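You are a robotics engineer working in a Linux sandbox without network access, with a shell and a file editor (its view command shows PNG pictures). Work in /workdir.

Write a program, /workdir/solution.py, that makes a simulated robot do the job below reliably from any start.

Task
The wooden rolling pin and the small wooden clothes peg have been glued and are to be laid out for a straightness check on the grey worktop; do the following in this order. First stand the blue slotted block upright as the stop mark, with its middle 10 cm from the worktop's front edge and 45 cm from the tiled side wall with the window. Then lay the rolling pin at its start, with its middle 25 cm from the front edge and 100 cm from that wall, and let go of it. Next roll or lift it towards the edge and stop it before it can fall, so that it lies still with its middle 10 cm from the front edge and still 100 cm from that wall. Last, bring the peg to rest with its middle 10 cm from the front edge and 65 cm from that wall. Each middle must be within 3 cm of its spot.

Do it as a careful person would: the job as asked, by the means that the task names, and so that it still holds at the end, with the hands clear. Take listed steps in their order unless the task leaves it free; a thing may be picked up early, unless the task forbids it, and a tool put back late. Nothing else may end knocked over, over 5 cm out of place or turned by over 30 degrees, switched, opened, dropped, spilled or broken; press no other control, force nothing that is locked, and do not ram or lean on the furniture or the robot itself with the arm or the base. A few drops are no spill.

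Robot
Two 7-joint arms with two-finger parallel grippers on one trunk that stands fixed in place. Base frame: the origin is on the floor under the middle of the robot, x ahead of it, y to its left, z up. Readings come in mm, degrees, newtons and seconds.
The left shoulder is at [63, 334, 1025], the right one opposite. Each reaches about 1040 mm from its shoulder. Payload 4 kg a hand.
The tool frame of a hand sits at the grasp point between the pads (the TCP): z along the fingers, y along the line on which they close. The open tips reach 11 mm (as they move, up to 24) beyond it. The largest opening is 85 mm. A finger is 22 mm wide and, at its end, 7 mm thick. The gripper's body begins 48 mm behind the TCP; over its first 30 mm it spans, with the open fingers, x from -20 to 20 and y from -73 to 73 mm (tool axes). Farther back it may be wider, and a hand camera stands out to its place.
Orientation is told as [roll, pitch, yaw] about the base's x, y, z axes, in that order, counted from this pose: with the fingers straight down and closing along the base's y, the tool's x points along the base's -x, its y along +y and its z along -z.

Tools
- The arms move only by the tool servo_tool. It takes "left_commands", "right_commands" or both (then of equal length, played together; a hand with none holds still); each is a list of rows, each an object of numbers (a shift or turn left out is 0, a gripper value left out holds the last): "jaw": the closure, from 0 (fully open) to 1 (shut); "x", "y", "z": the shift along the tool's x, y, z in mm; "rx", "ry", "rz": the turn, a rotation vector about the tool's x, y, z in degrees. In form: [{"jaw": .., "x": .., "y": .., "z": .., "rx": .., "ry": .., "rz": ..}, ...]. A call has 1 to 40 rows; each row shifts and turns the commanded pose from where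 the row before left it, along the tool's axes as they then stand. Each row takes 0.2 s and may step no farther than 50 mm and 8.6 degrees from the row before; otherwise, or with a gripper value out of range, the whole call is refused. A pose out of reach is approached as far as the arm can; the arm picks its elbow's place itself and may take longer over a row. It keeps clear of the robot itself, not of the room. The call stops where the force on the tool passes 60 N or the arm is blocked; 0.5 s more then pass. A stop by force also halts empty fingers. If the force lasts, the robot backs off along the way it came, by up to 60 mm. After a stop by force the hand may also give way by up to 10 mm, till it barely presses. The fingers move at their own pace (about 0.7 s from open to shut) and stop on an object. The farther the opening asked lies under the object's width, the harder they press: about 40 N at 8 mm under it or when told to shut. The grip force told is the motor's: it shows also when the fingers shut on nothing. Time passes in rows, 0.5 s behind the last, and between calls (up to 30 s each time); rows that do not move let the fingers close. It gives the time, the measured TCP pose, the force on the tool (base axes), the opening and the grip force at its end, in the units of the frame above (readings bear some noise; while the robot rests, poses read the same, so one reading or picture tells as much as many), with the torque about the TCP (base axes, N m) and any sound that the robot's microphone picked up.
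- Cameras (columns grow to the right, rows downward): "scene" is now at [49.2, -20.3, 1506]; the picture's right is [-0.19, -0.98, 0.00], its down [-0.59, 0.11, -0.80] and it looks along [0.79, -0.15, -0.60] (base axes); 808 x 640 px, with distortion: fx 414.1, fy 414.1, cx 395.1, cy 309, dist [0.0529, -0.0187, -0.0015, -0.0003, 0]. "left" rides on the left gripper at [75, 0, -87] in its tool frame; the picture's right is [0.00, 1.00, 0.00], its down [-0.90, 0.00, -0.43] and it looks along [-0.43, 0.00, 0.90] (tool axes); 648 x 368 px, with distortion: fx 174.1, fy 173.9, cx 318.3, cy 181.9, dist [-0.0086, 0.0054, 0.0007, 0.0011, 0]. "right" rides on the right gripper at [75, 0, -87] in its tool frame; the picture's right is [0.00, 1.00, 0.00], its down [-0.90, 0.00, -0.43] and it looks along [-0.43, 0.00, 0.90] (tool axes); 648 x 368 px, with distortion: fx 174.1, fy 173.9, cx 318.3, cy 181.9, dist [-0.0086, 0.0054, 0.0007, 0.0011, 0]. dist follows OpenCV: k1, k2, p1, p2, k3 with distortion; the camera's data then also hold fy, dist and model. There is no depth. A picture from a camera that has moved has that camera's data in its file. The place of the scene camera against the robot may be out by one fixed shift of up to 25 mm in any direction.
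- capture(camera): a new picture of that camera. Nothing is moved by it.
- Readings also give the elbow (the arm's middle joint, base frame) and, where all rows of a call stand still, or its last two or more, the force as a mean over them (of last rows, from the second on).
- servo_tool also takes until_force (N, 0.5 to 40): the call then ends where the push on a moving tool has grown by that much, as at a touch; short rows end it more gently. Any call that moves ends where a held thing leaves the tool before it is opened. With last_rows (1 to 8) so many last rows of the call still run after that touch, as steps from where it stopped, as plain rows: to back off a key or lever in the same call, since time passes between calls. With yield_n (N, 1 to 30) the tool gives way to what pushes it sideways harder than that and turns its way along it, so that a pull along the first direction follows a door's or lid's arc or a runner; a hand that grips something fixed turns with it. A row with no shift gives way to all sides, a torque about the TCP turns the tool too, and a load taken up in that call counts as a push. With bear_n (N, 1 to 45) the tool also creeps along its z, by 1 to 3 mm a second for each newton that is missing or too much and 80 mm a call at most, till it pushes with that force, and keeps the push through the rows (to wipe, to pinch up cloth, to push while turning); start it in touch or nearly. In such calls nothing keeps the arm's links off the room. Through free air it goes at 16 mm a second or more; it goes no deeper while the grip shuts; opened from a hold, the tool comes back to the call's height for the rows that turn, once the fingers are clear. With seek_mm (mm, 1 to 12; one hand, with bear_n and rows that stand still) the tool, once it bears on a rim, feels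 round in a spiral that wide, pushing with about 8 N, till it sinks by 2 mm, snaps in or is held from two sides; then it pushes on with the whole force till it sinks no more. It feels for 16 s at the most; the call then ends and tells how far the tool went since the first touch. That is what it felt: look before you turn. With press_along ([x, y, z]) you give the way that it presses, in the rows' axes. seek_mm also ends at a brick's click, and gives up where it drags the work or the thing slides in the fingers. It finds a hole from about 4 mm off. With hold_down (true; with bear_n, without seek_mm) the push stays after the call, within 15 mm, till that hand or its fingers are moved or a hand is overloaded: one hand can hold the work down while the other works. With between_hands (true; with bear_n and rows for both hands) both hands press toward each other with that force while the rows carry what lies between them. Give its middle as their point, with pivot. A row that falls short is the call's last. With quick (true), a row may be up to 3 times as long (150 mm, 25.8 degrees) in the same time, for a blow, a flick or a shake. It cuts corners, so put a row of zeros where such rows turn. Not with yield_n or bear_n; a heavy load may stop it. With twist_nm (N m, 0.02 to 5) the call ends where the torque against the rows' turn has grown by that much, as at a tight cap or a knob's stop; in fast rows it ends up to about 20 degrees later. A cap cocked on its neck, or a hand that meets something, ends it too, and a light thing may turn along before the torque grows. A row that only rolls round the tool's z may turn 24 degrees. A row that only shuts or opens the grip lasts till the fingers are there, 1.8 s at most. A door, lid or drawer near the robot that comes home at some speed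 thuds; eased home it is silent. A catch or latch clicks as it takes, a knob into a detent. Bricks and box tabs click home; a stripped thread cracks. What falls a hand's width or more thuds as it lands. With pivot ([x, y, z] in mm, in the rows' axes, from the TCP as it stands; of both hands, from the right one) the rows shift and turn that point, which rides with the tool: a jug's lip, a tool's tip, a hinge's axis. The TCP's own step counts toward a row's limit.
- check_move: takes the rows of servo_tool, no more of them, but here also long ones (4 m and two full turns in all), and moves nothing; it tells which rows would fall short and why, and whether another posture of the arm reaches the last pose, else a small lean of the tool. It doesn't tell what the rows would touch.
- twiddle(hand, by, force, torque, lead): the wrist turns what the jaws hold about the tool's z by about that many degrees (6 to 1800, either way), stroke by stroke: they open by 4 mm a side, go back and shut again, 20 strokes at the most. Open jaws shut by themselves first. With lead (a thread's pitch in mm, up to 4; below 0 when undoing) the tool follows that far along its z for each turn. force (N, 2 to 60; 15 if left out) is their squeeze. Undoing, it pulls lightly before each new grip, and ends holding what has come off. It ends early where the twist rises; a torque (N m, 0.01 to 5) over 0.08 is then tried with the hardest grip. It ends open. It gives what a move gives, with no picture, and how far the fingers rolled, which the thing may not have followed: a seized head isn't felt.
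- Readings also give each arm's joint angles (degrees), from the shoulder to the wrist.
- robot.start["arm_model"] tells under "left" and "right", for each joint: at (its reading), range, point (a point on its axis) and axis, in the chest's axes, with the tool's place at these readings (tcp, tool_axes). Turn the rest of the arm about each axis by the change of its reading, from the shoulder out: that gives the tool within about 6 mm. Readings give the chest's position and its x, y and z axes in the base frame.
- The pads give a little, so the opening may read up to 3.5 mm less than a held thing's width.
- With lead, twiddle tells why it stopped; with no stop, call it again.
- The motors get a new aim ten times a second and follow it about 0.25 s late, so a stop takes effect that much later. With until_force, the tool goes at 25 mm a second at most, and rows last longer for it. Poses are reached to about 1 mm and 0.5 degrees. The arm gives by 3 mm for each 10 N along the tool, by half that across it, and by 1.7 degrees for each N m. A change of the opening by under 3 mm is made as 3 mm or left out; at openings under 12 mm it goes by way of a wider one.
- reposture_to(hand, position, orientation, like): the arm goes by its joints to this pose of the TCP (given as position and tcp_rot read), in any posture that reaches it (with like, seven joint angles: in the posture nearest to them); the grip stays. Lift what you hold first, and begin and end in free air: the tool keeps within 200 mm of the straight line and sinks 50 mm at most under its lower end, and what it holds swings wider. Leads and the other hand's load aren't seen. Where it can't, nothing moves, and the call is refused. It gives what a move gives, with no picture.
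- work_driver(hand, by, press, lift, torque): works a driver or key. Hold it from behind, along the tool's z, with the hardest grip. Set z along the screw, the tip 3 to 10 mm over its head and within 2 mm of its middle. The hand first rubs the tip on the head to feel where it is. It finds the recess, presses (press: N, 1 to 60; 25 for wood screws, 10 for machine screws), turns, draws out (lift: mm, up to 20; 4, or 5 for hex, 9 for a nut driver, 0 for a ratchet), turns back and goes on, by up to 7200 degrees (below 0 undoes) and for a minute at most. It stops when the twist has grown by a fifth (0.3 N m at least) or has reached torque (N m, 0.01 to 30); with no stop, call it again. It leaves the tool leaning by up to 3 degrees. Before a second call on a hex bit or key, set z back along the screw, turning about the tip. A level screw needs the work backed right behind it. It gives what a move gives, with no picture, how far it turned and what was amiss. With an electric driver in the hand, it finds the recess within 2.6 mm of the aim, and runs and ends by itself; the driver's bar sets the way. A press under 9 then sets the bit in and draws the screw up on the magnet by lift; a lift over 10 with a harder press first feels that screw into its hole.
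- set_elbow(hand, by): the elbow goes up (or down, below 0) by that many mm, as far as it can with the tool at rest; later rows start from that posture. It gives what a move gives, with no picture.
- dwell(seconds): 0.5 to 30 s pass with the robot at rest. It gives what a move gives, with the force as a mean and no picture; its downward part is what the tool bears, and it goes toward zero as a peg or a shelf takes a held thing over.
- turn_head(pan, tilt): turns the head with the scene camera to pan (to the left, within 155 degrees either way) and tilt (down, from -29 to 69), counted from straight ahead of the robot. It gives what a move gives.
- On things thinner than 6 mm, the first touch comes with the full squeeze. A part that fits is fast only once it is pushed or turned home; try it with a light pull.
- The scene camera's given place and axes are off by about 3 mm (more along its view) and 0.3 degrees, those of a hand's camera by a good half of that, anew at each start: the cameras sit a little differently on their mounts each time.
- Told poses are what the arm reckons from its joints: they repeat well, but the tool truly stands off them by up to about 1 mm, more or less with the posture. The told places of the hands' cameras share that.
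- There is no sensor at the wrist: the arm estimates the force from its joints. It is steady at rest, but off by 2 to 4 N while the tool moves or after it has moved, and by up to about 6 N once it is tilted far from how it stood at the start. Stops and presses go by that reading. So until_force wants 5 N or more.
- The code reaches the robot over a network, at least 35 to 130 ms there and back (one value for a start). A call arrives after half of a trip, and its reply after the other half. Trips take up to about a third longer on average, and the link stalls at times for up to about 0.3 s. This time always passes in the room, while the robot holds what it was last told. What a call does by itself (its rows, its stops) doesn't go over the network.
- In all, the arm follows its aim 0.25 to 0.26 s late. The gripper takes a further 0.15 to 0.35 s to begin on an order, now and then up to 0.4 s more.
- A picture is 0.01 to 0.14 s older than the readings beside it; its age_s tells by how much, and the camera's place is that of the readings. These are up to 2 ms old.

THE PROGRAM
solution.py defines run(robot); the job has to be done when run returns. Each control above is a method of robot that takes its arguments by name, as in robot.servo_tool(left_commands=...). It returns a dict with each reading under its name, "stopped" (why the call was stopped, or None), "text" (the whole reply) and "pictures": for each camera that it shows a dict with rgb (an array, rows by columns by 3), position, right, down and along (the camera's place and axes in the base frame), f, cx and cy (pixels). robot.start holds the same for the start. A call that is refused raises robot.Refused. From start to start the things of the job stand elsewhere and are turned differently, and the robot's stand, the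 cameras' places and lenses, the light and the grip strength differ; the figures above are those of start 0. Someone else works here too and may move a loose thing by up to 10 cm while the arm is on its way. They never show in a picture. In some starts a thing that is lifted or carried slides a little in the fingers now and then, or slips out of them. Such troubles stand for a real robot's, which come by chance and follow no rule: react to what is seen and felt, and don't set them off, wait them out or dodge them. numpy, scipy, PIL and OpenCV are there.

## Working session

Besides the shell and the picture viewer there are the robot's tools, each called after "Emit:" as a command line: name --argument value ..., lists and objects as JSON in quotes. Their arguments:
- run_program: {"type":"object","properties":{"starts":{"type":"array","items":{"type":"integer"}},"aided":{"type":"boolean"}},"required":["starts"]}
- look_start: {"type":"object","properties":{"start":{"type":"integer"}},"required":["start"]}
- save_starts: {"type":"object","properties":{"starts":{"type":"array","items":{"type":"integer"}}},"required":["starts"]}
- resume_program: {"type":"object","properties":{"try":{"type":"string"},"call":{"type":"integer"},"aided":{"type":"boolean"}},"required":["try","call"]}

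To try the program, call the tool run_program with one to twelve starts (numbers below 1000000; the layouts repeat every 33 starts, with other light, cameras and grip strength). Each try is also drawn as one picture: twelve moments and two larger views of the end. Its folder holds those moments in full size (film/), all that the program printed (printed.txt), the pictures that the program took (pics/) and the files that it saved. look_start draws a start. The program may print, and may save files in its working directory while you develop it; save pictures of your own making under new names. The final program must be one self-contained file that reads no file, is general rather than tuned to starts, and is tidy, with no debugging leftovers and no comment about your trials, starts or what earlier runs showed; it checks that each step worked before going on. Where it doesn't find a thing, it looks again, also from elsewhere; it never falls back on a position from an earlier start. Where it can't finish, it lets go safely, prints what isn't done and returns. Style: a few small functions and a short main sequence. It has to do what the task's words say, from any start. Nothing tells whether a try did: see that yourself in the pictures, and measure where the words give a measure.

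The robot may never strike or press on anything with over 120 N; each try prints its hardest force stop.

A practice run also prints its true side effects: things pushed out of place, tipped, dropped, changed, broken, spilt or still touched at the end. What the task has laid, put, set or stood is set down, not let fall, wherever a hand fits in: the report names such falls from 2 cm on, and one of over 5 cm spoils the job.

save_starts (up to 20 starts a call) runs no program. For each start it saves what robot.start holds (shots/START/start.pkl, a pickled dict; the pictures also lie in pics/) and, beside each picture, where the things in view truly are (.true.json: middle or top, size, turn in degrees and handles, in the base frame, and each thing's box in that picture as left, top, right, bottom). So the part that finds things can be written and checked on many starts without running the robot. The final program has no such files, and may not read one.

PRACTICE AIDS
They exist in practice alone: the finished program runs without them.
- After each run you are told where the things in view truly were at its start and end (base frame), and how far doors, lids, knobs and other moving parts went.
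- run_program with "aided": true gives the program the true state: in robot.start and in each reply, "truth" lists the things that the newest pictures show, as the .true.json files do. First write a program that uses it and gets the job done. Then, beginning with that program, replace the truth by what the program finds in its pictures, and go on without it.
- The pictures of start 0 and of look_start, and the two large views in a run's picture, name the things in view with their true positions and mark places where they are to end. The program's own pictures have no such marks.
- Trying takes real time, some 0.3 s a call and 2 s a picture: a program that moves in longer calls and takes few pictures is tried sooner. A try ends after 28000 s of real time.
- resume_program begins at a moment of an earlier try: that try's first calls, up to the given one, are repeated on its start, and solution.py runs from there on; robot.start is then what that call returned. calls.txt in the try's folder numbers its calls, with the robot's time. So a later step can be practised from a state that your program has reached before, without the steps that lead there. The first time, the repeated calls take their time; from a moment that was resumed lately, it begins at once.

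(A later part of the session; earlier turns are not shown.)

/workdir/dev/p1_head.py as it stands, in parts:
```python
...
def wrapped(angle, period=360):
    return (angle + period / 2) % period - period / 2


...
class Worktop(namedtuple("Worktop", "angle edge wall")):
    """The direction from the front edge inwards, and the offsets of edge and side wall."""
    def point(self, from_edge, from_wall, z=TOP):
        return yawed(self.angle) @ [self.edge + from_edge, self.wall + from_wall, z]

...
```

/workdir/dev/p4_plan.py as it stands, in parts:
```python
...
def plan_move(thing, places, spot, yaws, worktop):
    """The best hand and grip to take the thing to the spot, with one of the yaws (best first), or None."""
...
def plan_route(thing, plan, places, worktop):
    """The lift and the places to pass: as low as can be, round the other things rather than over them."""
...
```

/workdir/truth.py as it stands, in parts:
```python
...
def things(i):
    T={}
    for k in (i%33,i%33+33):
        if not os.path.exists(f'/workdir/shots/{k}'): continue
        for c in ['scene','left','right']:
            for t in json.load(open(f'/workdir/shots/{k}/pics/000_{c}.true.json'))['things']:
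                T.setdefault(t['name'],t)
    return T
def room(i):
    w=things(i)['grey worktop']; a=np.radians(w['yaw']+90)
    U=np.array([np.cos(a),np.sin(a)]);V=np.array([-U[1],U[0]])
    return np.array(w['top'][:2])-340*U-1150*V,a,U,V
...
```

```bash
cd /workdir && cat dev/p3_things.py dev/p4_plan.py
```

```text
Sighting = namedtuple("Sighting", "place overlap in_view")


def tint_map(picture, worktop):
    """How much redder (above 0) or bluer each pixel is than the worktop around it."""
    colour = blurred(picture.rgb, 0.7) + 6
    tint = np.log(colour[..., 0] / colour[..., 2])
    from_edge, from_wall = worktop.measure(picture.on_level(TOP))
    surface = picture.free & (from_edge > 10) & (from_edge < 640) & (from_wall > 10) & (from_wall < 1110)
    if surface.sum() < 2000:
        return np.zeros_like(tint)
    tint -= np.median(tint[surface])
    ground = 0
    for limit in (0.22, 0.1):
        bare = (surface & (np.abs(tint - ground) < limit)).astype(np.float32)
        ground = blurred(tint * bare, 12) / (blurred(bare, 12) + 0.01)
    return tint - ground


def outline(picture, thing, place, corner, shape, zoom=1):
    """The thing's silhouette in a window of the picture."""
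    mask = np.zeros(shape, np.uint8)
    for part in thing.parts:
        pixels = (picture.project(placed(part, place)) - corner + 0.5) * zoom - 0.5
        cv2.fillConvexPoly(mask, cv2.convexHull(np.round(pixels * 16).astype(np.int32)), 1, cv2.LINE_8, 4)
    return mask


def fit_outline(picture, thing, place, likeness, known):
    """Shifts and turns the silhouette onto the thing's colour. Gives place, overlap and share in view."""
    pixels = picture.project(placed(np.vstack(thing.parts), place))
    margin = 10 + 0.25 * np.ptp(pixels, axis=0).max()
    corner = np.maximum(pixels.min(axis=0) - margin, -150).astype(int)
    size = np.minimum(pixels.max(axis=0) + margin, np.add(known.shape[::-1], 150)) - corner
    if size.min() < 5:
        return place, 0, 0
    zoom = np.clip(350 / size.max(), 1, 5)
    shape = tuple((size[::-1] * zoom).astype(int))
    window = np.column_stack([np.eye(2) * zoom, (0.5 - corner) * zoom - 0.5])
    likeness, known = (cv2.warpAffine(image.astype(np.float32), window, shape[::-1]) for image in (likeness, known))
    weight = (2 * likeness - 1) * known

    def gain(trial):
        return weight[outline(picture, thing, trial, corner, shape, zoom) > 0].sum()

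    place, best = np.array(place, float), gain(place)
    per_mm = np.degrees(1 / np.vstack(thing.parts)[:, 0].max())
    ways = [way for way in product((-1, 0, 1), repeat=3) if 0 < np.count_nonzero(way) < 3]
    for step in (12, 6, 3, 1.5, 0.7):
        for _ in range(10):
            trials = [place + step * (yawed(place[2]) @ way) * [1, 1, per_mm] for way in ways]
            gains = [gain(trial) for trial in trials]
            if max(gains) <= best:
                break
            place, best = trials[np.argmax(gains)], max(gains)
    inside = outline(picture, thing, place, corner, shape, zoom) > 0
    rim = ~inside & (cv2.distanceTransform((~inside).astype(np.uint8), cv2.DIST_L2, 3) < 0.4 * margin * zoom)
    coloured = (likeness > 0.5) * known
    overlap = coloured[inside].sum() / (known[inside].sum() + coloured[rim].sum() + 1)
    return place, overlap, known[inside].sum() / (inside.sum() + 1)


def likely_places(picture, thing, worktop, coloured):
    """First guesses, from the patches of the thing's colour that have about its size."""
    points = picture.on_level(TOP + thing.height / 2)
    patches, labels = cv2.connectedComponents((coloured & (worktop.measure(points)[1] < 1120)).astype(np.uint8))
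    length = np.ptp(np.vstack(thing.parts)[:, 0])
    for label in range(1, patches):
        patch = points[labels == label][:, :2]
        middle = np.median(patch, axis=0)
        from_edge, from_wall = worktop.measure(middle)
        if len(patch) < 12 or not (0 < from_edge < 660 and from_wall > (30 if thing is BLOCK else 160)):
            continue
        spread, axes = np.linalg.eigh(np.cov(patch.T))
        if thing is BLOCK and len(patch) > 200:
            yield from ((*middle, worktop.angle + turn) for turn in range(0, 360, 60))
        elif thing is not BLOCK and 0.4 < np.sqrt(12 * spread[1]) / length < 1.6:
            yield (*middle, np.degrees(np.arctan2(axes[1, 1], axes[0, 1])))


def find_thing(picture, thing, worktop, tint, places):
    """The best sighting of the thing in this picture, or None."""
    likeness = np.clip(tint / thing.tint, 0, 1)
    known = picture.free.copy()
    if thing is not BLOCK:
        # Wood can't be told behind the block or against the brown floor.
        known &= cv2.dilate((tint < BLOCK.tint / 2).astype(np.uint8), np.ones((3, 3))) == 0
        known &= worktop.measure(picture.on_level(TOP))[0] > 2
    if thing is PEG and PIN in places:
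        known &= cv2.dilate(outline(picture, PIN, places[PIN], 0, known.shape), np.ones((9, 9))) == 0
    guesses = [places[thing]] if thing in places else []
    guesses += likely_places(picture, thing, worktop, known & (likeness > 0.5))
    best = None
    for guess in guesses:
        place, overlap, in_view = fit_outline(picture, thing, guess, likeness, known)
        needed = 0.3 if thing in places and same_place(thing, place, places[thing]) else thing.in_view
        if overlap > thing.overlap and in_view > needed and (best is None or overlap > best.overlap + 0.02):
            best = Sighting(place, overlap, in_view)
    return best


def find_things(picture, worktop, places):
    """Sightings of all the things that show in the picture; places tells where they were last seen."""
    tint = tint_map(picture, worktop)
    places, sightings = dict(places), {}
    for thing in (BLOCK, PIN, PEG):
        sighting = find_thing(picture, thing, worktop, tint, places)
        if sighting:
            sightings[thing], places[thing] = sighting, sighting.place
    return sightings


# ---------------------------------------------------------------- planning

Pose = namedtuple("Pose", "position axes")
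Plan = namedtuple("Plan", "hand grip start end cost")
SIDES = {"right": 1, "left": -1}
UPPER_ARM, FOREARM, WRIST_TO_TCP = 421.0, 314.0, 309.5
FINGERS_DOWN = np.diag([-1.0, 1.0, -1.0])
TRAVEL_HEIGHT = TOP + 320         # the hands travel above all the things
STAND_OFF = 120                   # the hand looks at a thing from this far before it goes in
OPENING = {BLOCK: 85, PIN: 80, PEG: 36}


def aimed(position, azimuth, tilt):
    """A pose with the fingers tilted from straight down towards the azimuth, the camera on the upper side."""
    along = np.sin(np.radians(tilt)) * heading(azimuth) - np.cos(np.radians(tilt)) * UP
    across = heading(azimuth - 90)
    return Pose(np.array(position, float), np.column_stack([np.cross(across, along), across, along]))


def gripping(grip, place, lift=0):
    """The hand's pose for a grip that is given in the thing's own frame."""
    return Pose(placed(grip.position, place) + lift * UP, yawed(place[2]) @ grip.axes)


def backed(pose, by):
    return Pose(pose.position - by * pose.axes[:, 2], pose.axes)


def shoulder(hand):
    return np.array([60.0, -335.0 * SIDES[hand], 1025.0])


def posture(hand, pose):
    """The seven joint angles that give this pose with the elbow up, or None if it is out of reach."""
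    wrist = backed(pose, WRIST_TO_TCP).position - shoulder(hand)
    reach = np.linalg.norm(wrist)
    if not 280 < reach < 722:
        return None
    swing = np.arctan2(wrist[1], wrist[0])
    lean = np.arccos(wrist[2] / reach) - np.arccos((UPPER_ARM**2 + reach**2 - FOREARM**2) / (2 * UPPER_ARM * reach))
    bend = np.arccos((reach**2 - UPPER_ARM**2 - FOREARM**2) / (2 * UPPER_ARM * FOREARM))
    turn = Rotation.from_euler("ZY", [swing, lean + bend]).as_matrix().T @ pose.axes * [-1, -1, 1]
    twist, flex, roll = np.degrees([np.arctan2(turn[1, 2], turn[0, 2]), np.arccos(np.clip(turn[2, 2], -1, 1)),
                                    np.arctan2(turn[2, 1], -turn[2, 0])])
    if abs(twist) + abs(roll) > 180:
        twist, flex, roll = wrapped(twist + 180), -flex, wrapped(roll + 180)
    if abs(flex) > 112 or max(abs(twist), abs(roll)) > 160:
        return None
    swing, lean, bend = np.degrees([swing, lean, bend])
    side = SIDES[hand]
    return np.array([side * swing, lean, 0, bend, -side * twist, flex, -side * roll])


def overhead(hand, pose):
    """A pose at travel height from which the hand can come straight down to this one, or None."""
    inwards = (shoulder(hand) - backed(pose, WRIST_TO_TCP).position) * [1, 1, 0]
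    above = np.append(pose.position[:2], max(pose.position[2], TRAVEL_HEIGHT))
    for share in (0, 0.1, 0.2, 0.3, 0.4, 0.5, -0.2, -0.4):
        high = Pose(above + share * inwards, pose.axes)
        if posture(hand, high) is not None:
            return high
    return None


def fingertip_reach(opening):
    """How far the fingertips stand beyond the TCP."""
    return np.sqrt(57.2**2 - (opening / 2 - 5.4)**2) - 32.5


def arm_balls(hand, pose, opening):
    """Balls that fill the gripper, its cameras, the wrist and the arm."""
    tip, half = fingertip_reach(opening), opening / 2
    balls = [(x, side * (half + 4), tip - back, 5) for side in (-1, 1) for x in (-6, 6) for back in (5, 15, 25, 35)]
    balls += [(x, side * y, z, 13) for side in (-1, 1) for x in (-7, 7)
              for y, z in ((half + 15, tip - 52), (45 + half / 3, -68), (half / 2 + 10, -62))]
    balls += [(0, side * 38, -85, 24) for side in (-1, 1)] + [(75, 0, -95, 32), (55, 0, -145, 45), (0, 0, -110, 40)]
    balls += [(0, 0, -back, 48) for back in np.linspace(150, WRIST_TO_TCP, 5)]
    balls = np.array(balls, float)
    balls[:, :3] = balls[:, :3] @ pose.axes.T + pose.position
    swing, lean = posture(hand, pose)[:2]
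    elbow = shoulder(hand) + UPPER_ARM * aimed(UP, SIDES[hand] * swing, 180 - lean).axes[:, 2]
    return np.vstack([balls, [(*point, 60) for point in np.linspace(balls[-1, :3], elbow, 7)[1:]]])


def thing_balls(thing, place, lift=0):
    return np.column_stack([placed(thing.balls[:, :3], place) + lift * UP, thing.balls[:, 3]])


def gap(balls, others):
    return (cdist(balls[:, :3], others[:, :3]) - balls[:, 3:] - others[:, 3]).min(initial=500)


def obstacles_for(thing, places):
    return np.vstack([np.empty((0, 4))] + [thing_balls(other, places[other]) for other in places if other is not thing])


def clearance(hand, poses, opening, obstacles, worktop):
    """The least room that the arm has in these poses; below 0 if it collides or can't reach."""
    if any(posture(hand, pose) is None for pose in poses):
        return -1
    balls = np.vstack([arm_balls(hand, pose, opening) for pose in poses])
    from_edge, from_wall = worktop.measure(balls)
    window_sill = np.where(from_edge < 0, 110, 0)
    return min(gap(balls, obstacles), (from_wall - window_sill - balls[:, 3]).min())


def way_in(hand, pose):
    """Poses from travel height down to the stand-off and on into the grip; empty if there is no such way."""
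    stand_off = backed(pose, STAND_OFF)
    high = overhead(hand, stand_off) if posture(hand, pose) is not None else None
    if high is None:
        return []
    descent = [Pose(point, pose.axes) for point in np.linspace(high.position, stand_off.position, 6)]
    return descent + [backed(pose, by) for by in np.linspace(STAND_OFF, 0, 7)[1:]]


def grips(thing):
    """Ways to hold the thing, in its own frame, each with a cost and the angle by which closing may turn it."""
    if thing is BLOCK:
        # From the sloping side, above the centre of mass.
        for tilt in (45, 55, 65, 75, 85):
            yield abs(tilt - 65) / 10, aimed((12, 0, 122), 0, tilt), 0
    elif thing is PIN:
        # As deep as the gripper's body allows; off the middle only where that is out of reach.
        for tilt, off_middle in product((20, 30, 35, 40, 45), (0, 15, 30, 60, 90)):
            height = max(33, 59 - 48 * np.cos(np.radians(tilt)) + 20 * np.sin(np.radians(tilt)))
            yield tilt / 5 + off_middle, aimed((-0.12 * tilt - off_middle, 0, height), 0, tilt), 0
    else:
        # With the fingertips just clear of the worktop.
        for tilt, off_middle, skew in product((5, 20, 30, 40, 50, 60, 70), (0, -20, 20), (0, -20, 20)):
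            height = 2.5 + fingertip_reach(13) * np.cos(np.radians(tilt)) + 11 * np.sin(np.radians(tilt))
            cost = abs(tilt - 15) / 3 + abs(off_middle) / 2 + abs(skew) / 2
            yield cost, aimed((-0.22 * tilt - off_middle, 0, height), 0, tilt), skew


def stay_cost(hand, pose, opening, obstacles, worktop):
    """What it costs to go in to this pose: little room, a stretched arm and a straight wrist are dear."""
    poses = way_in(hand, pose)
    room = clearance(hand, poses, opening, obstacles, worktop) if poses else -1
    if room < 4:
        return np.inf
    joints = posture(hand, pose)
    return 2 * max(0, 25 - room) + max(0, 45 - joints[3]) / 2 + max(0, 25 - abs(joints[5])) / 4


def plan_move(thing, places, spot, yaws, worktop):
    """The best hand and grip to take the thing to the spot, with one of the yaws (best first), or None."""
    obstacles = obstacles_for(thing, places)
    plans = []
    for hand, (grip_cost, grip, skew), half_turn in product(SIDES, grips(thing), np.arange(0, 360, thing.period)):
        start = places[thing] + [0, 0, half_turn + skew]
        cost = grip_cost + stay_cost(hand, gripping(grip, start), OPENING[thing], obstacles, worktop)
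        if cost == np.inf:
            continue
        for rank, yaw in enumerate(yaws):
            turn = wrapped(yaw - start[2])
            end = np.array([spot[0], spot[1], start[2] + turn])
            if abs(turn) < 135 and gap(thing_balls(thing, end), obstacles) > 4:
                there = stay_cost(hand, gripping(grip, end), OPENING[thing], obstacles, worktop)
                plans.append(Plan(hand, grip, start, end, cost + there + 12 * rank))
    return min((plan for plan in plans if plan.cost < np.inf), key=lambda plan: plan.cost, default=None)


def plan_route(thing, plan, places, worktop):
    """The lift and the places to pass: as low as can be, round the other things rather than over them."""
    obstacles = obstacles_for(thing, places)
    (u0, u1), (v0, v1) = worktop.measure([plan.start, plan.end])
    corners = [((u0 + u1) / 2, (v0 + v1) / 2), (u0, v1), (u1, v0)]
    corners += product((u0, (u0 + u1) / 2), (min(v0, v1) - 80, min(max(v0, v1) + 80, 1000)))
    routes = []
    for lift, corner in product((10, 26, 70), corners):
        stops = [plan.start, np.append(worktop.point(*corner)[:2], plan.start[2]),
                 np.append(plan.end[:2], plan.start[2]), plan.end]
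        path = np.vstack([np.linspace(a, b, 2 + int(np.abs(b - a).max() / 15)) for a, b in zip(stops, stops[1:])])
        poses = [gripping(plan.grip, place, lift) for place in path]
        rooms = [gap(thing_balls(thing, place, lift), obstacles) for place in path]
        room = min(*rooms, clearance(plan.hand, poses, thing.width, obstacles, worktop))
        if room > 2:
            length = sum(distance(a, b) for a, b in zip(stops, stops[1:]))
            straight = corner is corners[0]
            routes.append((length + 12 * lift + 20 * max(0, 20 - room), lift, stops[2 if straight else 1:]))
    if not routes:
        raise Trouble(f"no free way for the {thing.name}")
    return min(routes, key=lambda route: route[0])[1:]
```

```bash
cd /workdir && cat dev/p5_act.py; cat truth.py; cat dev/cam.py
```

```text
# ---------------------------------------------------------------- moving the arms

class Arms:
    """The robot's arms and hand cameras, with the newest readings."""

    def __init__(self, robot):
        self.robot = robot
        self.state = robot.start

    def call(self, control, **arguments):
        try:
            self.state = control(**arguments)
        except self.robot.Refused as refusal:
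            raise Trouble(f"a move was refused: {refusal}") from None
        return self.state["stopped"]

    def pose(self, hand):
        turn = Rotation.from_euler("xyz", self.state[hand + "_tcp_rot"], degrees=True)
        return Pose(np.array(self.state[hand + "_position"], float), turn.as_matrix() @ FINGERS_DOWN)

    def opening(self, hand):
        return self.state[hand + "_gripper_width"]

    def picture(self, hand):
        return Picture(self.robot.capture(camera=hand)["pictures"][hand], self.opening(hand))

    def set_opening(self, hand, opening):
        self.call(self.robot.servo_tool, **{hand + "_commands": [{"jaw": 1 - opening / 85}]})

    def glide(self, hand, target, step=45, **guard):
        """Moves in a straight line, easing in and out. Gives the reason if it was stopped."""
        start = self.pose(hand)
        shift = target.position - start.position
        turn = Rotation.from_matrix(start.axes.T @ target.axes).as_rotvec()
        steps = max(np.linalg.norm(shift) / step, np.degrees(np.linalg.norm(turn)) / (step / 6))
        shares = (1 - np.cos(np.linspace(0, np.pi, min(int(1.6 * steps) + 2, 40)))) / 2
        rows = []
        for done, share in zip(shares, np.diff(shares)):
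            axes = start.axes @ Rotation.from_rotvec(turn * done).as_matrix()
            values = np.append(axes.T @ shift, np.degrees(turn)) * share
            rows.append(dict(zip(("x", "y", "z", "rx", "ry", "rz"), values.tolist())))
        return self.call(self.robot.servo_tool, **{hand + "_commands": rows + [{"x": 0}]}, **guard)

    def go(self, hand, target, step=45, within=8, **guard):
        """Glides to the pose and makes sure that the hand is there."""
        for _ in range(3):
            stopped = self.glide(hand, target, step, **guard)
            miss = np.linalg.norm(self.pose(hand).position - target.position)
            if stopped or miss < within:
                break
        if miss > max(within, 4):
            raise Trouble(f"the {hand} hand is {miss:.0f} mm short: {stopped}")

    def rise(self, hand):
        """Brings a low hand up to travel height."""
        now = self.pose(hand)
        if now.position[2] < TRAVEL_HEIGHT - 20:
            self.go(hand, overhead(hand, now) or Pose(now.position + 100 * UP, now.axes), within=30)

    def travel(self, hand, target):
        """Swings the arm to a high pose, with its elbow up."""
        joints = posture(hand, target)
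        if joints is None:
            raise Trouble(f"the {hand} hand can't reach that far")
        angles = Rotation.from_matrix(target.axes @ FINGERS_DOWN).as_euler("xyz", degrees=True)
        try:
            stopped = self.call(self.robot.reposture_to, hand=hand, position=target.position.tolist(),
                                orientation=angles.tolist(), like=joints.tolist())
        except Trouble:
            return self.go(hand, target)
        if stopped:
            raise Trouble(f"the {hand} arm was stopped: {stopped}")

    def park(self, hand):
        rest = aimed((450, -335 * SIDES[hand], 1300 if hand == "right" else 1380), 0, 45)
        if np.linalg.norm(self.pose(hand).position - rest.position) > 20:
            self.travel(hand, rest)


def survey_worktop(arms, pictures):
    """Measures the front edge from above it, then the side wall from three viewpoints."""
    for shift in (0, 40, -40):
        try:
            angle, edge = find_edge(pictures)
            beside = Worktop(angle, edge, shoulder("right") @ heading(angle + 90))
            arms.go("right", aimed(beside.point(shift / 2 - 20, shift, TOP + 300), angle, 30))
            pictures.append(arms.picture("right"))
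            angle, edge = find_edge(pictures[-1:])
            inwards = max(beside.measure(shoulder("right"))[0] + 480, -40)
            for further, height in ((0, 310), (110, 320), (40, 430)):
                arms.go("right", aimed(beside.point(inwards + further, shift - 200, TOP + height), angle - 45, 75))
                pictures.append(arms.picture("right"))
            return Worktop(angle, edge, find_wall(pictures[-3:], angle, edge))
        except Trouble as trouble:
            print(f"Looking again: {trouble}.")
            for hand in SIDES:
                arms.travel(hand, aimed((420 + shift, -335 * SIDES[hand], TOP + 330), 20, 35))
                pictures.append(arms.picture(hand))
                arms.park(hand)
    raise Trouble("the worktop could not be measured")


# ---------------------------------------------------------------- handling the things

class Job:
    """Keeps track of where the things are, and moves them."""

    def __init__(self, arms):
        self.arms = arms
        self.hand = "right"
        self.places = {}
        pictures = [Picture(arms.state["pictures"][hand], arms.opening(hand)) for hand in SIDES]
        for hand in ("left", "right"):
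            arms.park(hand)
        pictures += [arms.picture(hand) for hand in SIDES]
        self.worktop = survey_worktop(arms, pictures)
        views = [find_things(picture, self.worktop, {}) for picture in pictures[2:6]]
        for thing in (BLOCK, PIN, PEG):
            sightings = [view[thing] for view in views if thing in view]
            if sightings:
                self.places[thing] = max(sightings, key=lambda seen: seen.overlap * seen.in_view).place

    def look(self):
        """Takes a picture with the working hand and gives the things that it shows."""
        sightings = find_things(self.arms.picture(self.hand), self.worktop, self.places)
        self.places.update({thing: seen.place for thing, seen in sightings.items()})
        return sightings

    def bring_hand(self, hand, high):
        """Makes this the working hand, the other one out of its way, and takes it to a high pose."""
        self.arms.rise(self.hand)
        if hand != self.hand:
            self.arms.park(self.hand)
        self.hand = hand
        self.arms.travel(hand, high)

    def search(self, thing):
        """Looks for a thing from one viewpoint after another."""
        if thing in self.look():
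            return
        self.places.pop(thing, None)
        for from_edge, from_wall, hand in product((-20, 160), (700, 950, 450), SIDES):
            view = aimed(self.worktop.point(from_edge, from_wall, TOP + 380), self.worktop.angle, 50)
            if posture(hand, view) is not None:
                self.bring_hand(hand, view)
                if thing in self.look():
                    return
        raise Trouble(f"the {thing.name} is not found")

    def choose_plan(self, thing, spot, yaws):
        """A move to the spot or, where no one grip reaches both ends, part of the way there."""
        place = self.places[thing]
        for share in (1, 0.8, 0.6, 0.4, 0.25):
            aim = place[:2] + share * (spot[:2] - place[:2])
            plan = plan_move(thing, self.places, aim, yaws if share == 1 else [place[2], place[2] + 180], self.worktop)
            if plan:
                return plan
        raise Trouble(f"no grip reaches the {thing.name}")

    def follow(self, thing, plan):
        """Looks again and fits the plan to what is seen. Gives None if anything has been moved."""
        before = dict(self.places)
        if thing not in self.look():
            self.places.pop(thing)
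            return None
        if not all(other in before and same_place(other, before[other], self.places[other]) for other in self.places):
            return None
        change = self.places[thing] - before[thing]
        return plan._replace(start=plan.start + [change[0], change[1], wrapped(change[2], thing.period)])

    def take(self, thing, plan):
        """Goes in, looking on the way, and shuts the fingers. Gives the fitted plan, or None if it must be made anew."""
        arms, hand = self.arms, plan.hand
        stand_off = backed(gripping(plan.grip, plan.start), STAND_OFF)
        self.bring_hand(hand, overhead(hand, stand_off))
        arms.set_opening(hand, OPENING[thing])
        plan = self.follow(thing, plan) if thing in self.look() else plan
        for back in (STAND_OFF, 50, 0):
            if plan is None:
                return None
            pose = backed(gripping(plan.grip, plan.start), back)
            if back == STAND_OFF:
                arms.go(hand, pose, step=30)
            else:
                self.inside = True
                arms.go(hand, pose, step=10, within=1.5 if back == 0 else 4, until_force=10)
            plan = self.follow(thing, plan)
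        return plan

    def holds(self, thing):
        return abs(self.arms.opening(self.hand) - thing.width) < 5

    def carry(self, thing, plan):
        """Shuts the fingers, lifts the thing just clear and takes it to its spot."""
        lift, stops = plan_route(thing, plan, self.places, self.worktop)
        self.arms.set_opening(self.hand, 0)
        self.held = thing
        now = self.arms.pose(self.hand)
        grip = Pose(yawed(plan.start[2]).T @ (now.position - placed([0, 0, 0], plan.start)) * [1, 0, 1], plan.grip.axes)
        previous = None
        for place in [plan.start] + stops:
            if not self.holds(thing):
                raise Trouble(f"the {thing.name} is not between the fingers")
            if previous is None or np.abs(place - previous).max() > 1:
                self.arms.go(self.hand, gripping(grip, place, lift), step=6 if previous is None else 20)
                previous = place
            self.places[thing] = place

    def let_go(self, thing):
        """Sets down what is held, opens the fingers and backs out."""
        arms, hand = self.arms, self.hand
        if self.held and self.holds(thing):
            now = arms.pose(hand)
            arms.glide(hand, Pose(now.position - (now.position[2] - self.rest_height + 3) * UP, now.axes), 3, until_force=8)
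        if self.held:
            arms.set_opening(hand, OPENING[thing])
            arms.call(arms.robot.dwell, seconds=1)
        self.held = None
        if self.inside:
            arms.glide(hand, backed(arms.pose(hand), STAND_OFF), 20)
        self.inside = False
import json,pickle,numpy as np,os
def things(i):
    T={}
    for k in (i%33,i%33+33):
        if not os.path.exists(f'/workdir/shots/{k}'): continue
        for c in ['scene','left','right']:
            for t in json.load(open(f'/workdir/shots/{k}/pics/000_{c}.true.json'))['things']:
                T.setdefault(t['name'],t)
    return T
def room(i):
    w=things(i)['grey worktop']; a=np.radians(w['yaw']+90)
    U=np.array([np.cos(a),np.sin(a)]);V=np.array([-U[1],U[0]])
    return np.array(w['top'][:2])-340*U-1150*V,a,U,V
if __name__=='__main__':
  for i in range(33):
    T=things(i);O,a,U,V=room(i)
    s=pickle.load(open(f'shots/{i}/start.pkl','rb'))
    o=f'{i:2d} O={O.round()} a={np.degrees(a):.0f} '
    for n in ['blue slotted block','rolling pin','wooden dolly peg']:
        c=np.array(T[n]['centre'][:2]);p=c-O
        o+=f"{n[:4]} ({p@U:4.0f},{p@V:4.0f}) dL{np.hypot(*(c-[63,334])):5.0f} dR{np.hypot(*(c-[63,-334])):5.0f} | "
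    print(o)
  for i in range(40):
    s=pickle.load(open(f'shots/{i}/start.pkl','rb'))
    print(i,np.round(s['left_joint angles']),np.round(s['right_joint angles']),np.round(s['left_tcp_rot']),np.round(s['right_tcp_rot']))
import numpy as np, cv2, json
def load(path):
    d=json.load(open(path[:-4]+'.json')); 
    d={k:(np.array(v) if isinstance(v,list) else v) for k,v in d.items()}
    d['rgb']=cv2.imread(path)[...,::-1].copy(); return d
def project(pic,P):
    P=np.asarray(P,float); A=np.array([pic['right'],pic['down'],pic['along']])
    c=(P-pic['position'])@A.T; z=np.maximum(c[...,2],1e-3)
    x=c[...,0]/z;y=c[...,1]/z;r=x*x+y*y
    k1,k2,p1,p2,k3=pic['dist']; g=1+r*(k1+r*(k2+r*k3))
    return np.stack([pic['f']*(x*g+2*p1*x*y+p2*(r+2*x*x))+pic['cx'],pic['fy']*(y*g+p1*(r+2*y*y)+2*p2*x*y)+pic['cy']],-1)
def ray(pic,uv):
    K=np.array([[pic['f'],0,pic['cx']],[0,pic['fy'],pic['cy']],[0,0,1]])
    n=cv2.undistortPoints(np.array(uv,float).reshape(-1,1,2),K,pic['dist']).reshape(-1,2)
    return n[:,:1]*pic['right']+n[:,1:]*pic['down']+pic['along']
def hit(pic,uv,axis,val):
    r=ray(pic,uv); t=(val-pic['position'][axis])/r[:,axis]
    return pic['position']+r*t[:,None]
def ortho(pic,o,e1,e2,n1,n2):
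    g=np.array(o)+np.arange(n1)[None,:,None]*np.array(e1)+np.arange(n2)[:,None,None]*np.array(e2)
    uv=project(pic,g).astype(np.float32)
    return cv2.remap(pic['rgb'],uv[...,0],uv[...,1],cv2.INTER_CUBIC)
```

View /workdir/start0/pics/000_scene.png

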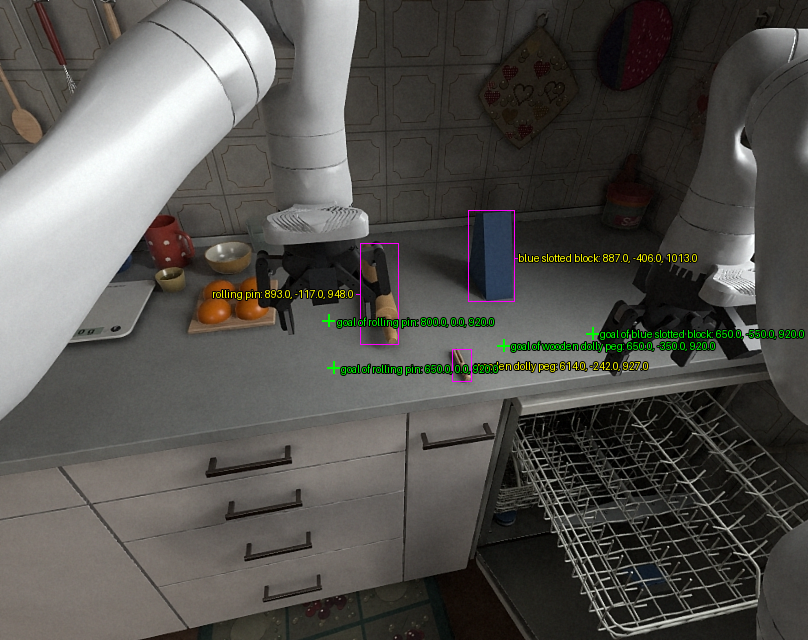

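```bash
cd /workdir && cat dev/x2.py dev/t7.py; python3 truth.py | head -33; cat runs/005_start0/calls.txt | head -70; ls runs/005_start0
```

```text
def run(robot):
    st={'s':robot.start}
    K={s:Kin(robot.start,s) for s in ('left','right')}
    def show(tag,side,r):
        print(tag,'t',r['t'],'stop',r['stopped'],r[side+'_position'],r[side+'_tcp_rot'],'F',r[side+'_force'],'T',r[side+'_ft_torque'],'w',r[side+'_gripper_width'],r[side+'_grasp_force'],'q',r[side+'_joint angles'], [l for l in r['text'].split('\n') if 'sound' in l or 'heard' in l])
    def jump(side,p,az,t):
        p=np.array(p,float);R=attitude(az,t)
        sh=K[side].pts[1]; a=np.degrees(np.arctan2(p[1]-sh[1],p[0]-sh[0]))*K[side].axes[0][2]
        q,e=K[side].ik(p,R,[a,20,0,80,0,40,0])
        r=robot.reposture_to(hand=side,position=p.tolist(),orientation=to_rpy(R),like=q.tolist()); st['s']=r
    def go(side,p,az,t,step=40,turn=7,**kw):
        s=st['s']
        rows=rows_to(np.array(s[side+'_position']),from_rpy(s[side+'_tcp_rot']),np.array(p,float),attitude(az,t),step,turn)
        r=robot.servo_tool(**{side+'_commands':rows},**kw); st['s']=r
        show(f'go {np.round(p)} {az} {t}',side,r)
    def jaw(side,w):
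        r=robot.servo_tool(**{side+'_commands':[{'jaw':1-w/85}]}); st['s']=r; show(f'jaw {w}',side,r)
    def cap(c):
        r=robot.capture(camera=c); print('   truth',[(t['name'][:4],t['centre'],t.get('yaw'),t.get('tilt')) for t in r.get('truth',[]) if 'centre' in t and t['name'][:4] in('blue','roll','wood')])
    def dwell(s=0.5):
        r=robot.dwell(seconds=s); st['s']=r; show('dwell','right',r)
    jump('left',(500,334,1350),0,45)
    jump('right',(500,-334,1350),0,45)
    R='right'
    z=attitude(0,65)[:,2]; g=np.array([887+12,-406,1042.])
    go(R,g-110*z,0,65);cap(R)
    go(R,g,0,65,step=10,until_force=8);cap(R)
    dwell();jaw(R,0);dwell();cap(R)
    go(R,g+[0,0,12],0,65,step=5);dwell();cap(R)
    h=np.array([662,-550,1042.])
    go(R,h+[0,0,12],0,65,step=15);dwell();cap(R)
    go(R,h+[0,0,-5],0,65,step=2,until_force=6);dwell();cap(R)
    jaw(R,85);cap(R)
    go(R,h-110*z,0,65,step=15);cap(R)
    go(R,(550,-550,1250),0,45)
    z=attitude(0,42)[:,2]; g=np.array([893-7,-117,958.5])
    go(R,(750,-117,1200),0,42)
    go(R,g-110*z,0,42);cap(R)
    go(R,g,0,42,step=10,until_force=8);cap(R)
    dwell();jaw(R,0);dwell();cap(R)
    go(R,g+[0,0,12],0,42,step=5);dwell();cap(R)
    h=np.array([793,0,958.5])
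    go(R,h+[0,0,12],0,42,step=15);dwell();cap(R)
    go(R,h+[0,0,-5],0,42,step=2,until_force=6);dwell();cap(R)
    jaw(R,85);cap(R)
    go(R,h-110*z,0,42,step=15);cap(R);dwell(5);cap(R)
    z=attitude(0,33)[:,2]; g=np.array([795,0,955])
    go(R,g-110*z,0,33)
    go(R,g,0,33,step=10,until_force=8);cap(R)
    jaw(R,0);go(R,g+[0,0,12],0,33,step=5)
    go(R,(645,0,967),0,33,step=15);cap(R)
    go(R,(650,-5,967),90,33,turn=4);dwell();cap(R)
    go(R,(650,-5,950),90,33,step=2,until_force=6);dwell();cap(R)
    jaw(R,85);cap(R)
    go(R,(650,-60,1060),90,33,step=15);cap(R);dwell(10);cap(R)
    go(R,(600,-242,1060),0,10);jaw(R,40);cap(R)
    go(R,(612,-242,946),0,10,step=10,until_force=8);cap(R)
    jaw(R,0);dwell();cap(R)
    go(R,(612,-242,958),0,10,step=5);cap(R)
    go(R,(648,-350,958),0,10,step=15);cap(R)
    go(R,(648,-350,938),0,10,step=2,until_force=6);dwell();cap(R)
    jaw(R,40);cap(R)
    go(R,(630,-350,1060),0,10,step=15);cap(R);dwell(10);cap(R)
import sys,glob,time; sys.path[:0]=['dev','.']
from cam import load
from truth import room,things
exec(open('dev/p1_head.py').read()+open('dev/p2_see.py').read()+open('dev/p3_things.py').read())
for d in sorted(glob.glob('runs/006_start*')):
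    i=int(d.split('start')[1]); f=sorted(glob.glob(d+'/pics/*.png'))
    O,a,U,V=room(i); W=Worktop(np.degrees(a),O@U-4,O@V); T=things(i)
    out={t:'' for t in (BLOCK,PIN,PEG)}; t0=time.time()
    for x in [f[k] for k in (3,4,5,6,7,10)]:
        p=Picture(load(x),85); tint=tint_map(p,W); places={}
        for t,n in ((BLOCK,'blue slotted block'),(PIN,'rolling pin'),(PEG,'wooden dolly peg')):
            r=find_thing(p,t,W,tint,places)
            if r is None: out[t]+=' '*27+'|'; continue
            places[t]=r[0]
            e=r[0][:2]-T[n]['centre'][:2]
            out[t]+=f'{e@U:5.0f}{e@V:5.0f}{wrapped(r[0][2]-W.angle,t.period):5.0f}  {r[1]:.2f} {r[2]:.2f} |'
    for t in out: print(f'{i:2d} {t.name[:3]}',out[t])
print(time.time()-t0)
 0 O=[  550. -1000.] a=0 blue ( 337, 594) dL 1108 dR  827 | roll ( 343, 883) dL  945 dR  858 | wood (  64, 758) dL  797 dR  559 | 
 1 O=[ 500. -950.] a=0 blue ( 544, 481) dL 1268 dR  990 | roll ( 429, 832) dL  977 dR  893 | wood ( 217, 551) dL  982 dR  657 | 
 2 O=[  400. -1100.] a=0 blue ( 440, 315) dL 1362 dR  898 | roll ( 344,1001) dL  807 dR  720 | wood ( 406, 634) dL 1092 dR  755 | 
 3 O=[  550. -1000.] a=0 blue ( 273, 269) dL 1308 dR  857 | roll ( 394, 799) dL 1031 dR  891 | wood ( 189, 568) dL 1022 dR  683 | 
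 4 O=[1061. -354.] a=45 blue ( 321, 531) dL  853 dR 1030 | roll ( 427, 763) dL  775 dR 1120 | wood ( 443, 606) dL  885 dR 1141 | 
 5 O=[  500. -1050.] a=0 blue ( 255, 573) dL 1066 dR  707 | roll ( 450, 904) dL 1009 dR  907 | wood ( 428, 553) dL 1199 dR  880 | 
 6 O=[  550. -1050.] a=0 blue ( 306, 617) dL 1103 dR  799 | roll ( 349, 841) dL  997 dR  845 | wood (  89, 570) dL  997 dR  594 | 
 7 O=[  500. -1000.] a=0 blue ( 187, 347) dL 1168 dR  701 | roll ( 470, 828) dL 1039 dR  921 | wood ( 142, 730) dL  837 dR  583 | 
 8 O=[  500. -1000.] a=0 blue ( 374, 206) dL 1389 dR  932 | roll ( 318, 795) dL  928 dR  766 | wood ( 406, 630) dL 1098 dR  844 | 
 9 O=[  500. -1000.] a=0 blue ( 151, 337) dL 1157 dR  674 | roll ( 432,1039) dL  918 dR  946 | wood ( 153, 583) dL  955 dR  596 | 
10 O=[  500. -1000.] a=0 blue ( 440, 373) dL 1301 dR  925 | roll ( 343, 795) dL  948 dR  791 | wood ( 420, 739) dL 1043 dR  860 | 
11 O=[  400. -1100.] a=0 blue ( 330, 365) dL 1260 dR  778 | roll ( 340, 985) dL  812 dR  712 | wood (  72, 757) dL  791 dR  409 | 
12 O=[1025. -318.] a=45 blue ( 131, 321) dL  891 dR  893 | roll ( 440, 934) dL  691 dR 1163 | wood ( 488, 688) dL  841 dR 1180 | 
13 O=[1061. -424.] a=45 blue ( 300, 473) dL  900 dR  987 | roll ( 361, 794) dL  694 dR 1003 | wood ( 212, 602) dL  745 dR  870 | 
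14 O=[  500. -1000.] a=0 blue ( 533, 577) dL 1230 dR  974 | roll ( 451, 942) dL  971 dR  930 | wood ( 339, 594) dL 1072 dR  779 | 
15 O=[ 500. -950.] a=0 blue ( 374, 421) dL 1184 dR  834 | roll ( 324, 781) dL  912 dR  779 | wood ( 228, 709) dL  879 dR  671 | 
16 O=[  500. -1000.] a=0 blue ( 517, 396) dL 1338 dR  991 | roll ( 386, 843) dL  958 dR  842 | wood ( 203, 569) dL  997 dR  647 | 
17 O=[  400. -1100.] a=0 blue ( 205, 460) dL 1115 dR  622 | roll ( 303, 897) dL  835 dR  653 | wood ( 487, 664) dL 1128 dR  830 | 
18 O=[  400. -1100.] a=0 blue ( 342, 523) dL 1136 dR  721 | roll ( 380, 817) dL  946 dR  719 | wood (  43, 732) dL  798 dR  382 | 
19 O=[  500. -1000.] a=0 blue ( 529, 526) dL 1259 dR  976 | roll ( 365, 649) dL 1055 dR  802 | wood ( 100, 772) dL  777 dR  547 | 
20 O=[ 500. -950.] a=0 blue ( 356, 576) dL 1063 dR  794 | roll ( 394, 926) dL  905 dR  887 | wood ( 332, 707) dL  961 dR  774 | 
21 O=[  500. -1000.] a=0 blue ( 274, 396) dL 1177 dR  761 | roll ( 323, 709) dL  984 dR  761 | wood ( 346, 579) dL 1088 dR  788 | 
22 O=[  500. -1000.] a=0 blue ( 210, 571) dL 1000 dR  654 | roll ( 321, 893) dL  877 dR  791 | wood ( 478, 729) dL 1097 dR  917 | 
23 O=[1132. -495.] a=45 blue ( 163, 543) dL  865 dR  869 | roll ( 472, 919) dL  769 dR 1115 | wood ( 300, 608) dL  871 dR  978 | 
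24 O=[  500. -1000.] a=0 blue ( 210, 629) dL  957 dR  648 | roll ( 454, 839) dL 1019 dR  908 | wood ( 246, 691) dL  938 dR  683 | 
25 O=[ 500. -950.] a=0 blue ( 512, 531) dL 1211 dR  953 | roll ( 388, 985) dL  878 dR  904 | wood ( 362, 658) dL 1015 dR  800 | 
26 O=[  400. -1100.] a=0 blue ( 156, 380) dL 1164 dR  626 | roll ( 325, 932) dL  831 dR  682 | wood ( 405, 517) dL 1180 dR  783 | 
27 O=[  500. -1050.] a=0 blue ( 197, 348) dL 1215 dR  733 | roll ( 436, 930) dL  984 dR  899 | wood ( 354, 634) dL 1090 dR  795 | 
28 O=[  400. -1100.] a=0 blue ( 414, 254) dL 1399 dR  909 | roll ( 355, 880) dL  886 dR  701 | wood ( 282, 731) dL  937 dR  620 | 
29 O=[  400. -1100.] a=0 blue ( 423, 401) dL 1282 dR  843 | roll ( 309, 843) dL  876 dR  651 | wood ( 196, 756) dL  862 dR  533 | 
30 O=[  500. -1000.] a=0 blue ( 259, 269) dL 1272 dR  801 | roll ( 330, 868) dL  897 dR  793 | wood (  84, 726) dL  801 dR  524 | 
31 O=[  500. -1000.] a=0 blue ( 209, 525) dL 1035 dR  661 | roll ( 460, 829) dL 1029 dR  912 | wood ( 316, 616) dL 1040 dR  755 | 
32 O=[ 500. -950.] a=0 blue ( 435, 626) dL 1092 dR  872 | roll ( 342, 998) dL  830 dR  868 | wood ( 388, 713) dL 1003 dR  831 | 
1 7.8 s reposture_to
2 15.9 s reposture_to
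3 18.9 s servo_tool
4 19.0 s capture
5 24.0 s servo_tool
6 24.1 s capture
7 25.3 s dwell
8 27.2 s servo_tool
9 28.3 s dwell
10 28.4 s capture
11 29.7 s servo_tool
12 30.8 s dwell
13 30.9 s capture
14 35.4 s servo_tool
15 36.5 s dwell
16 36.6 s capture
17 39.2 s servo_tool
18 40.3 s dwell
19 40.4 s capture
20 41.8 s servo_tool
21 42.0 s capture
22 44.2 s servo_tool
23 44.3 s capture
24 46.2 s servo_tool
25 49.4 s servo_tool
26 51.1 s servo_tool
27 51.2 s capture
28 56.3 s servo_tool
29 56.4 s capture
30 57.5 s dwell
31 59.5 s servo_tool
32 60.6 s dwell
33 60.7 s capture
34 62.1 s servo_tool
35 63.2 s dwell
36 63.3 s capture
37 66.0 s servo_tool
38 67.1 s dwell
39 67.2 s capture
40 69.8 s servo_tool
41 71.0 s dwell
42 71.1 s capture
43 73.2 s servo_tool
44 73.3 s capture
45 75.5 s servo_tool
46 75.7 s capture
47 81.3 s dwell
48 81.4 s capture
49 82.5 s servo_tool
50 87.5 s servo_tool
51 87.6 s capture
52 89.6 s servo_tool
53 91.6 s servo_tool
54 94.4 s servo_tool
55 94.5 s capture
56 99.8 s servo_tool
57 100.9 s dwell
58 101.0 s capture
59 103.1 s servo_tool
60 104.2 s dwell
61 104.4 s capture
62 106.6 s servo_tool
63 106.7 s capture
64 109.0 s servo_tool
65 109.1 s capture
66 119.7 s dwell
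67 119.8 s capture
68 123.3 s servo_tool
69 124.7 s servo_tool
70 124.8 s capture
calls.txt
film
film.png
pics
printed.txt
solution.pyException ignored on flushing sys.stdout:
BrokenPipeError: [Errno 32] Broken pipe
```

```bash
cd /workdir && cat > dev/t8.py <<'EOF'
import sys,glob,time; sys.path[:0]=['dev','.']
from truth import room,things
exec(''.join(open(f'dev/{p}.py').read() for p in ('p1_head','p2_see','p3_things','p4_plan')))
NAMES={BLOCK:'blue slotted block',PIN:'rolling pin',PEG:'wooden dolly peg'}
def tilt(g): return np.degrees(np.arccos(-g.axes[2,2]))
def choose(thing,places,spot,yaws,W):
    place=places[thing]
    for share in (1,.8,.6,.4,.25):
        aim=place[:2]+share*(spot[:2]-place[:2])
        plan=plan_move(thing,places,aim,yaws if share==1 else [place[2],place[2]+180],W)
        if plan: return plan,share
    return None,0
for i in range(33):
    O,a,U,V=room(i); a=np.degrees(a); W=Worktop(a,O@U,O@V); T=things(i)
    places={t:np.array([*T[n]['centre'][:2],a]) for t,n in NAMES.items()}
    out=f'{i:2d} '; t0=time.process_time()
    for thing,uv,yaws in ((BLOCK,(100,450),[a,a-30,a+30]),(PIN,(250,1000),[a,a+180]),(PIN,(100,1000),[a-90,a+90,a,a+180]),(PEG,(100,650),[a,a+180,a-45,a+45,a+135,a-135])):
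        spot=W.point(*uv)
        for k in range(3):
            plan,share=choose(thing,places,spot,yaws,W)
            if plan is None: out+='NOPLAN '; break
            try: lift,stops=plan_route(thing,plan,places,W)
            except Trouble: lift,stops=-1,[]
            out+=f'{plan.hand[0]} t{tilt(plan.grip):.0f} x{plan.grip.position[0]:.0f} y{wrapped(plan.start[2]-a):.0f}>{wrapped(plan.end[2]-a):.0f} c{plan.cost:.0f} L{lift} n{len(stops)} '+('' if share==1 else f'S{share} ')
            places[thing]=plan.end
            if share==1: break
        out+='| '
    print(out,f'{time.process_time()-t0:.1f}s')
EOF
python3 dev/t8.py
```

```text
 0 r t75 x12 y0>0 c1 L10 n2 | r t45 x-5 y0>0 c9 L10 n2 | l t35 x-4 y0>-90 c7 L10 n2 | r t20 x-4 y20>0 c12 L10 n2 |  2.9s
 1 r t85 x12 y0>30 c33 L10 n2 | r t45 x-5 y0>0 c13 L10 n2 | l t20 x-2 y0>-90 c5 L10 n2 | r t5 x-1 y0>0 c17 L10 n2 |  1.8s
 2 r t75 x12 y0>0 c1 L10 n2 | r t20 x-2 y0>0 c4 L10 n2 | l t20 x-2 y0>-90 c5 L10 n2 | r t20 x-4 y0>0 c2 L10 n2 |  2.6s
 3 r t65 x12 y0>0 c0 L10 n2 | r t45 x-5 y0>0 c11 L10 n2 | l t35 x-4 y0>-90 c7 L10 n2 | r t20 x-4 y0>0 c11 L10 n2 |  2.3s
 4 l t85 x12 y0>-30 c21 L-1 n0 | l t30 x-4 y0>0 c6 L10 n2 | l t20 x-2 y0>-90 c4 L10 n2 | l t70 x-15 y0>0 c20 L10 n2 |  1.7s
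 5 r t65 x12 y0>0 c0 L10 n2 | r t45 x-5 y0>0 c16 L10 n2 | l t35 x-4 y0>-90 c7 L10 n2 | r t50 x-11 y0>0 c13 L10 n2 |  2.2s
 6 r t75 x12 y0>0 c1 L10 n3 | r t40 x-5 y0>0 c8 L10 n2 | l t40 x-5 y0>-90 c8 L10 n2 | r t20 x-4 y0>0 c4 L10 n2 |  2.4s
 7 r t65 x12 y0>0 c0 L10 n2 | r t45 x-5 y0>0 c20 L-1 n0 | l t30 x-4 y0>-90 c6 L10 n2 | r t20 x-4 y0>0 c2 L10 n2 |  2.4s
 8 r t75 x12 y0>0 c7 L10 n2 | r t30 x-4 y0>0 c6 L10 n2 | l t30 x-4 y0>-90 c6 L10 n2 | r t40 x-9 y0>0 c14 L10 n2 |  2.7s
 9 r t65 x12 y0>0 c0 L10 n2 | l t45 x-20 y0>0 c33 L10 n2 | l t30 x-4 y0>-90 c6 L10 n2 | r t20 x-4 y0>0 c2 L10 n2 |  2.5s
10 r t75 x12 y0>0 c1 L10 n2 | r t30 x-4 y0>0 c6 L10 n2 | l t30 x-4 y0>-90 c6 L10 n2 | r t40 x-9 y0>0 c14 L10 n2 |  2.6s
11 r t65 x12 y0>0 c0 L10 n2 | r t20 x-2 y0>0 c4 L10 n2 | l t20 x-2 y0>-90 c5 L10 n2 | r t20 x-24 y0>0 c12 L10 n2 |  2.7s
12 r t75 x12 y0>0 c1 L10 n2 | l t20 x-2 y0>0 c4 L10 n2 | l t20 x-2 y0>-90 c4 L10 n2 | l t50 x-11 y0>0 c12 L10 n2 |  1.7s
13 r t85 x12 y0>0 c11 L10 n2 | l t20 x-2 y0>0 c4 L10 n2 | l t20 x-2 y0>-90 c4 L10 n2 | l t40 x-9 y0>0 c9 L10 n2 |  2.5s
14 r t75 x12 y0>0 c10 L10 n3 | r t45 x-35 y0>0 c47 L10 n2 | l t30 x-4 y0>-90 c6 L10 n2 | r t30 x-7 y0>0 c6 L10 n2 |  2.5s
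15 r t55 x12 y0>0 c2 L10 n2 | r t35 x-4 y0>0 c7 L10 n2 | l t20 x-2 y0>-90 c5 L10 n2 | r t20 x-4 y0>0 c2 L10 n2 |  2.9s
16 r t85 x12 y0>30 c35 L10 n2 | r t40 x-5 y0>0 c8 L10 n2 | l t30 x-4 y0>-90 c6 L10 n2 | r t5 x-1 y0>0 c5 L10 n2 |  2.2s
17 r t65 x12 y0>0 c0 L10 n2 | r t20 x-2 y0>0 c4 L10 n2 | l t20 x-2 y0>-90 c5 L10 n2 | r t40 x-9 y0>0 c10 L10 n2 |  2.8s
18 r t65 x12 y0>0 c0 L10 n2 | r t20 x-2 y0>0 c4 L10 n2 | l t20 x-2 y0>-90 c5 L10 n2 | r t20 x-4 y0>0 c2 L10 n2 |  2.7s
19 r t75 x12 y0>0 c10 L10 n2 | r t30 x-4 y0>0 c6 L10 n3 | l t30 x-4 y0>-90 c6 L10 n2 | r t20 x-24 y20>0 c55 L10 n2 |  2.5s
20 r t45 x12 y0>0 c2 L10 n2 | r t45 x-5 y0>0 c14 L10 n2 | l t20 x-2 y0>-90 c5 L10 n2 | r t30 x-7 y0>0 c6 L10 n2 |  2.8s
21 r t65 x12 y0>0 c0 L10 n2 | r t30 x-4 y0>0 c6 L10 n2 | l t30 x-4 y0>-90 c6 L10 n2 | r t30 x-7 y0>0 c6 L10 n2 |  2.6s
22 r t65 x12 y0>0 c0 L10 n2 | r t30 x-4 y0>0 c6 L10 n2 | l t30 x-4 y0>-90 c6 L10 n2 | r t50 x-11 y0>0 c13 L10 n2 |  2.3s
23 r t65 x12 y0>0 c0 L10 n2 | l t30 x-4 y0>0 c6 L10 n2 | l t20 x-2 y0>-90 c4 L10 n2 | r t70 x-15 y0>0 c22 L10 n2 |  1.9s
24 r t65 x12 y0>0 c0 L10 n2 | r t45 x-5 y0>0 c16 L10 n2 | l t30 x-4 y0>-90 c6 L10 n2 | r t20 x-4 y0>0 c2 L10 n2 |  2.4s
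25 r t65 x12 y0>0 c7 L10 n2 | l t45 x-5 y0>0 c11 L10 n2 | l t20 x-2 y0>-90 c5 L10 n2 | r t30 x-7 y0>0 c6 L10 n2 |  2.3s
26 r t65 x12 y0>0 c0 L10 n2 | r t20 x-2 y0>0 c4 L10 n2 | l t20 x-2 y0>-90 c5 L10 n2 | r t30 x-7 y0>0 c6 L10 n2 |  2.4s
27 r t65 x12 y0>0 c0 L10 n2 | r t45 x-5 y0>0 c14 L10 n2 | l t35 x-4 y0>-90 c7 L10 n2 | r t30 x-7 y0>0 c6 L10 n2 |  2.4s
28 r t85 x12 y0>0 c4 L10 n2 | r t20 x-2 y0>0 c4 L10 n2 | l t20 x-2 y0>-90 c5 L10 n2 | r t20 x-4 y0>0 c2 L10 n2 |  2.4s
29 r t65 x12 y0>0 c0 L10 n2 | r t20 x-2 y0>0 c4 L10 n2 | l t20 x-2 y0>-90 c5 L10 n2 | r t20 x-4 y0>0 c2 L10 n2 |  2.3s
30 r t65 x12 y0>0 c0 L10 n2 | r t30 x-4 y0>0 c6 L10 n2 | l t30 x-4 y0>-90 c6 L10 n2 | r t20 x-4 y0>0 c2 L10 n2 |  2.6s
31 r t65 x12 y0>0 c0 L10 n2 | r t45 x-5 y0>0 c17 L10 n2 | l t30 x-4 y0>-90 c6 L10 n2 | r t20 x-4 y0>0 c2 L10 n2 |  2.3s
32 r t55 x12 y0>0 c2 L10 n2 | l t40 x-5 y0>0 c8 L10 n2 | l t20 x-2 y0>-90 c5 L10 n2 | r t30 x-7 y0>0 c11 L10 n2 |  2.6s
```

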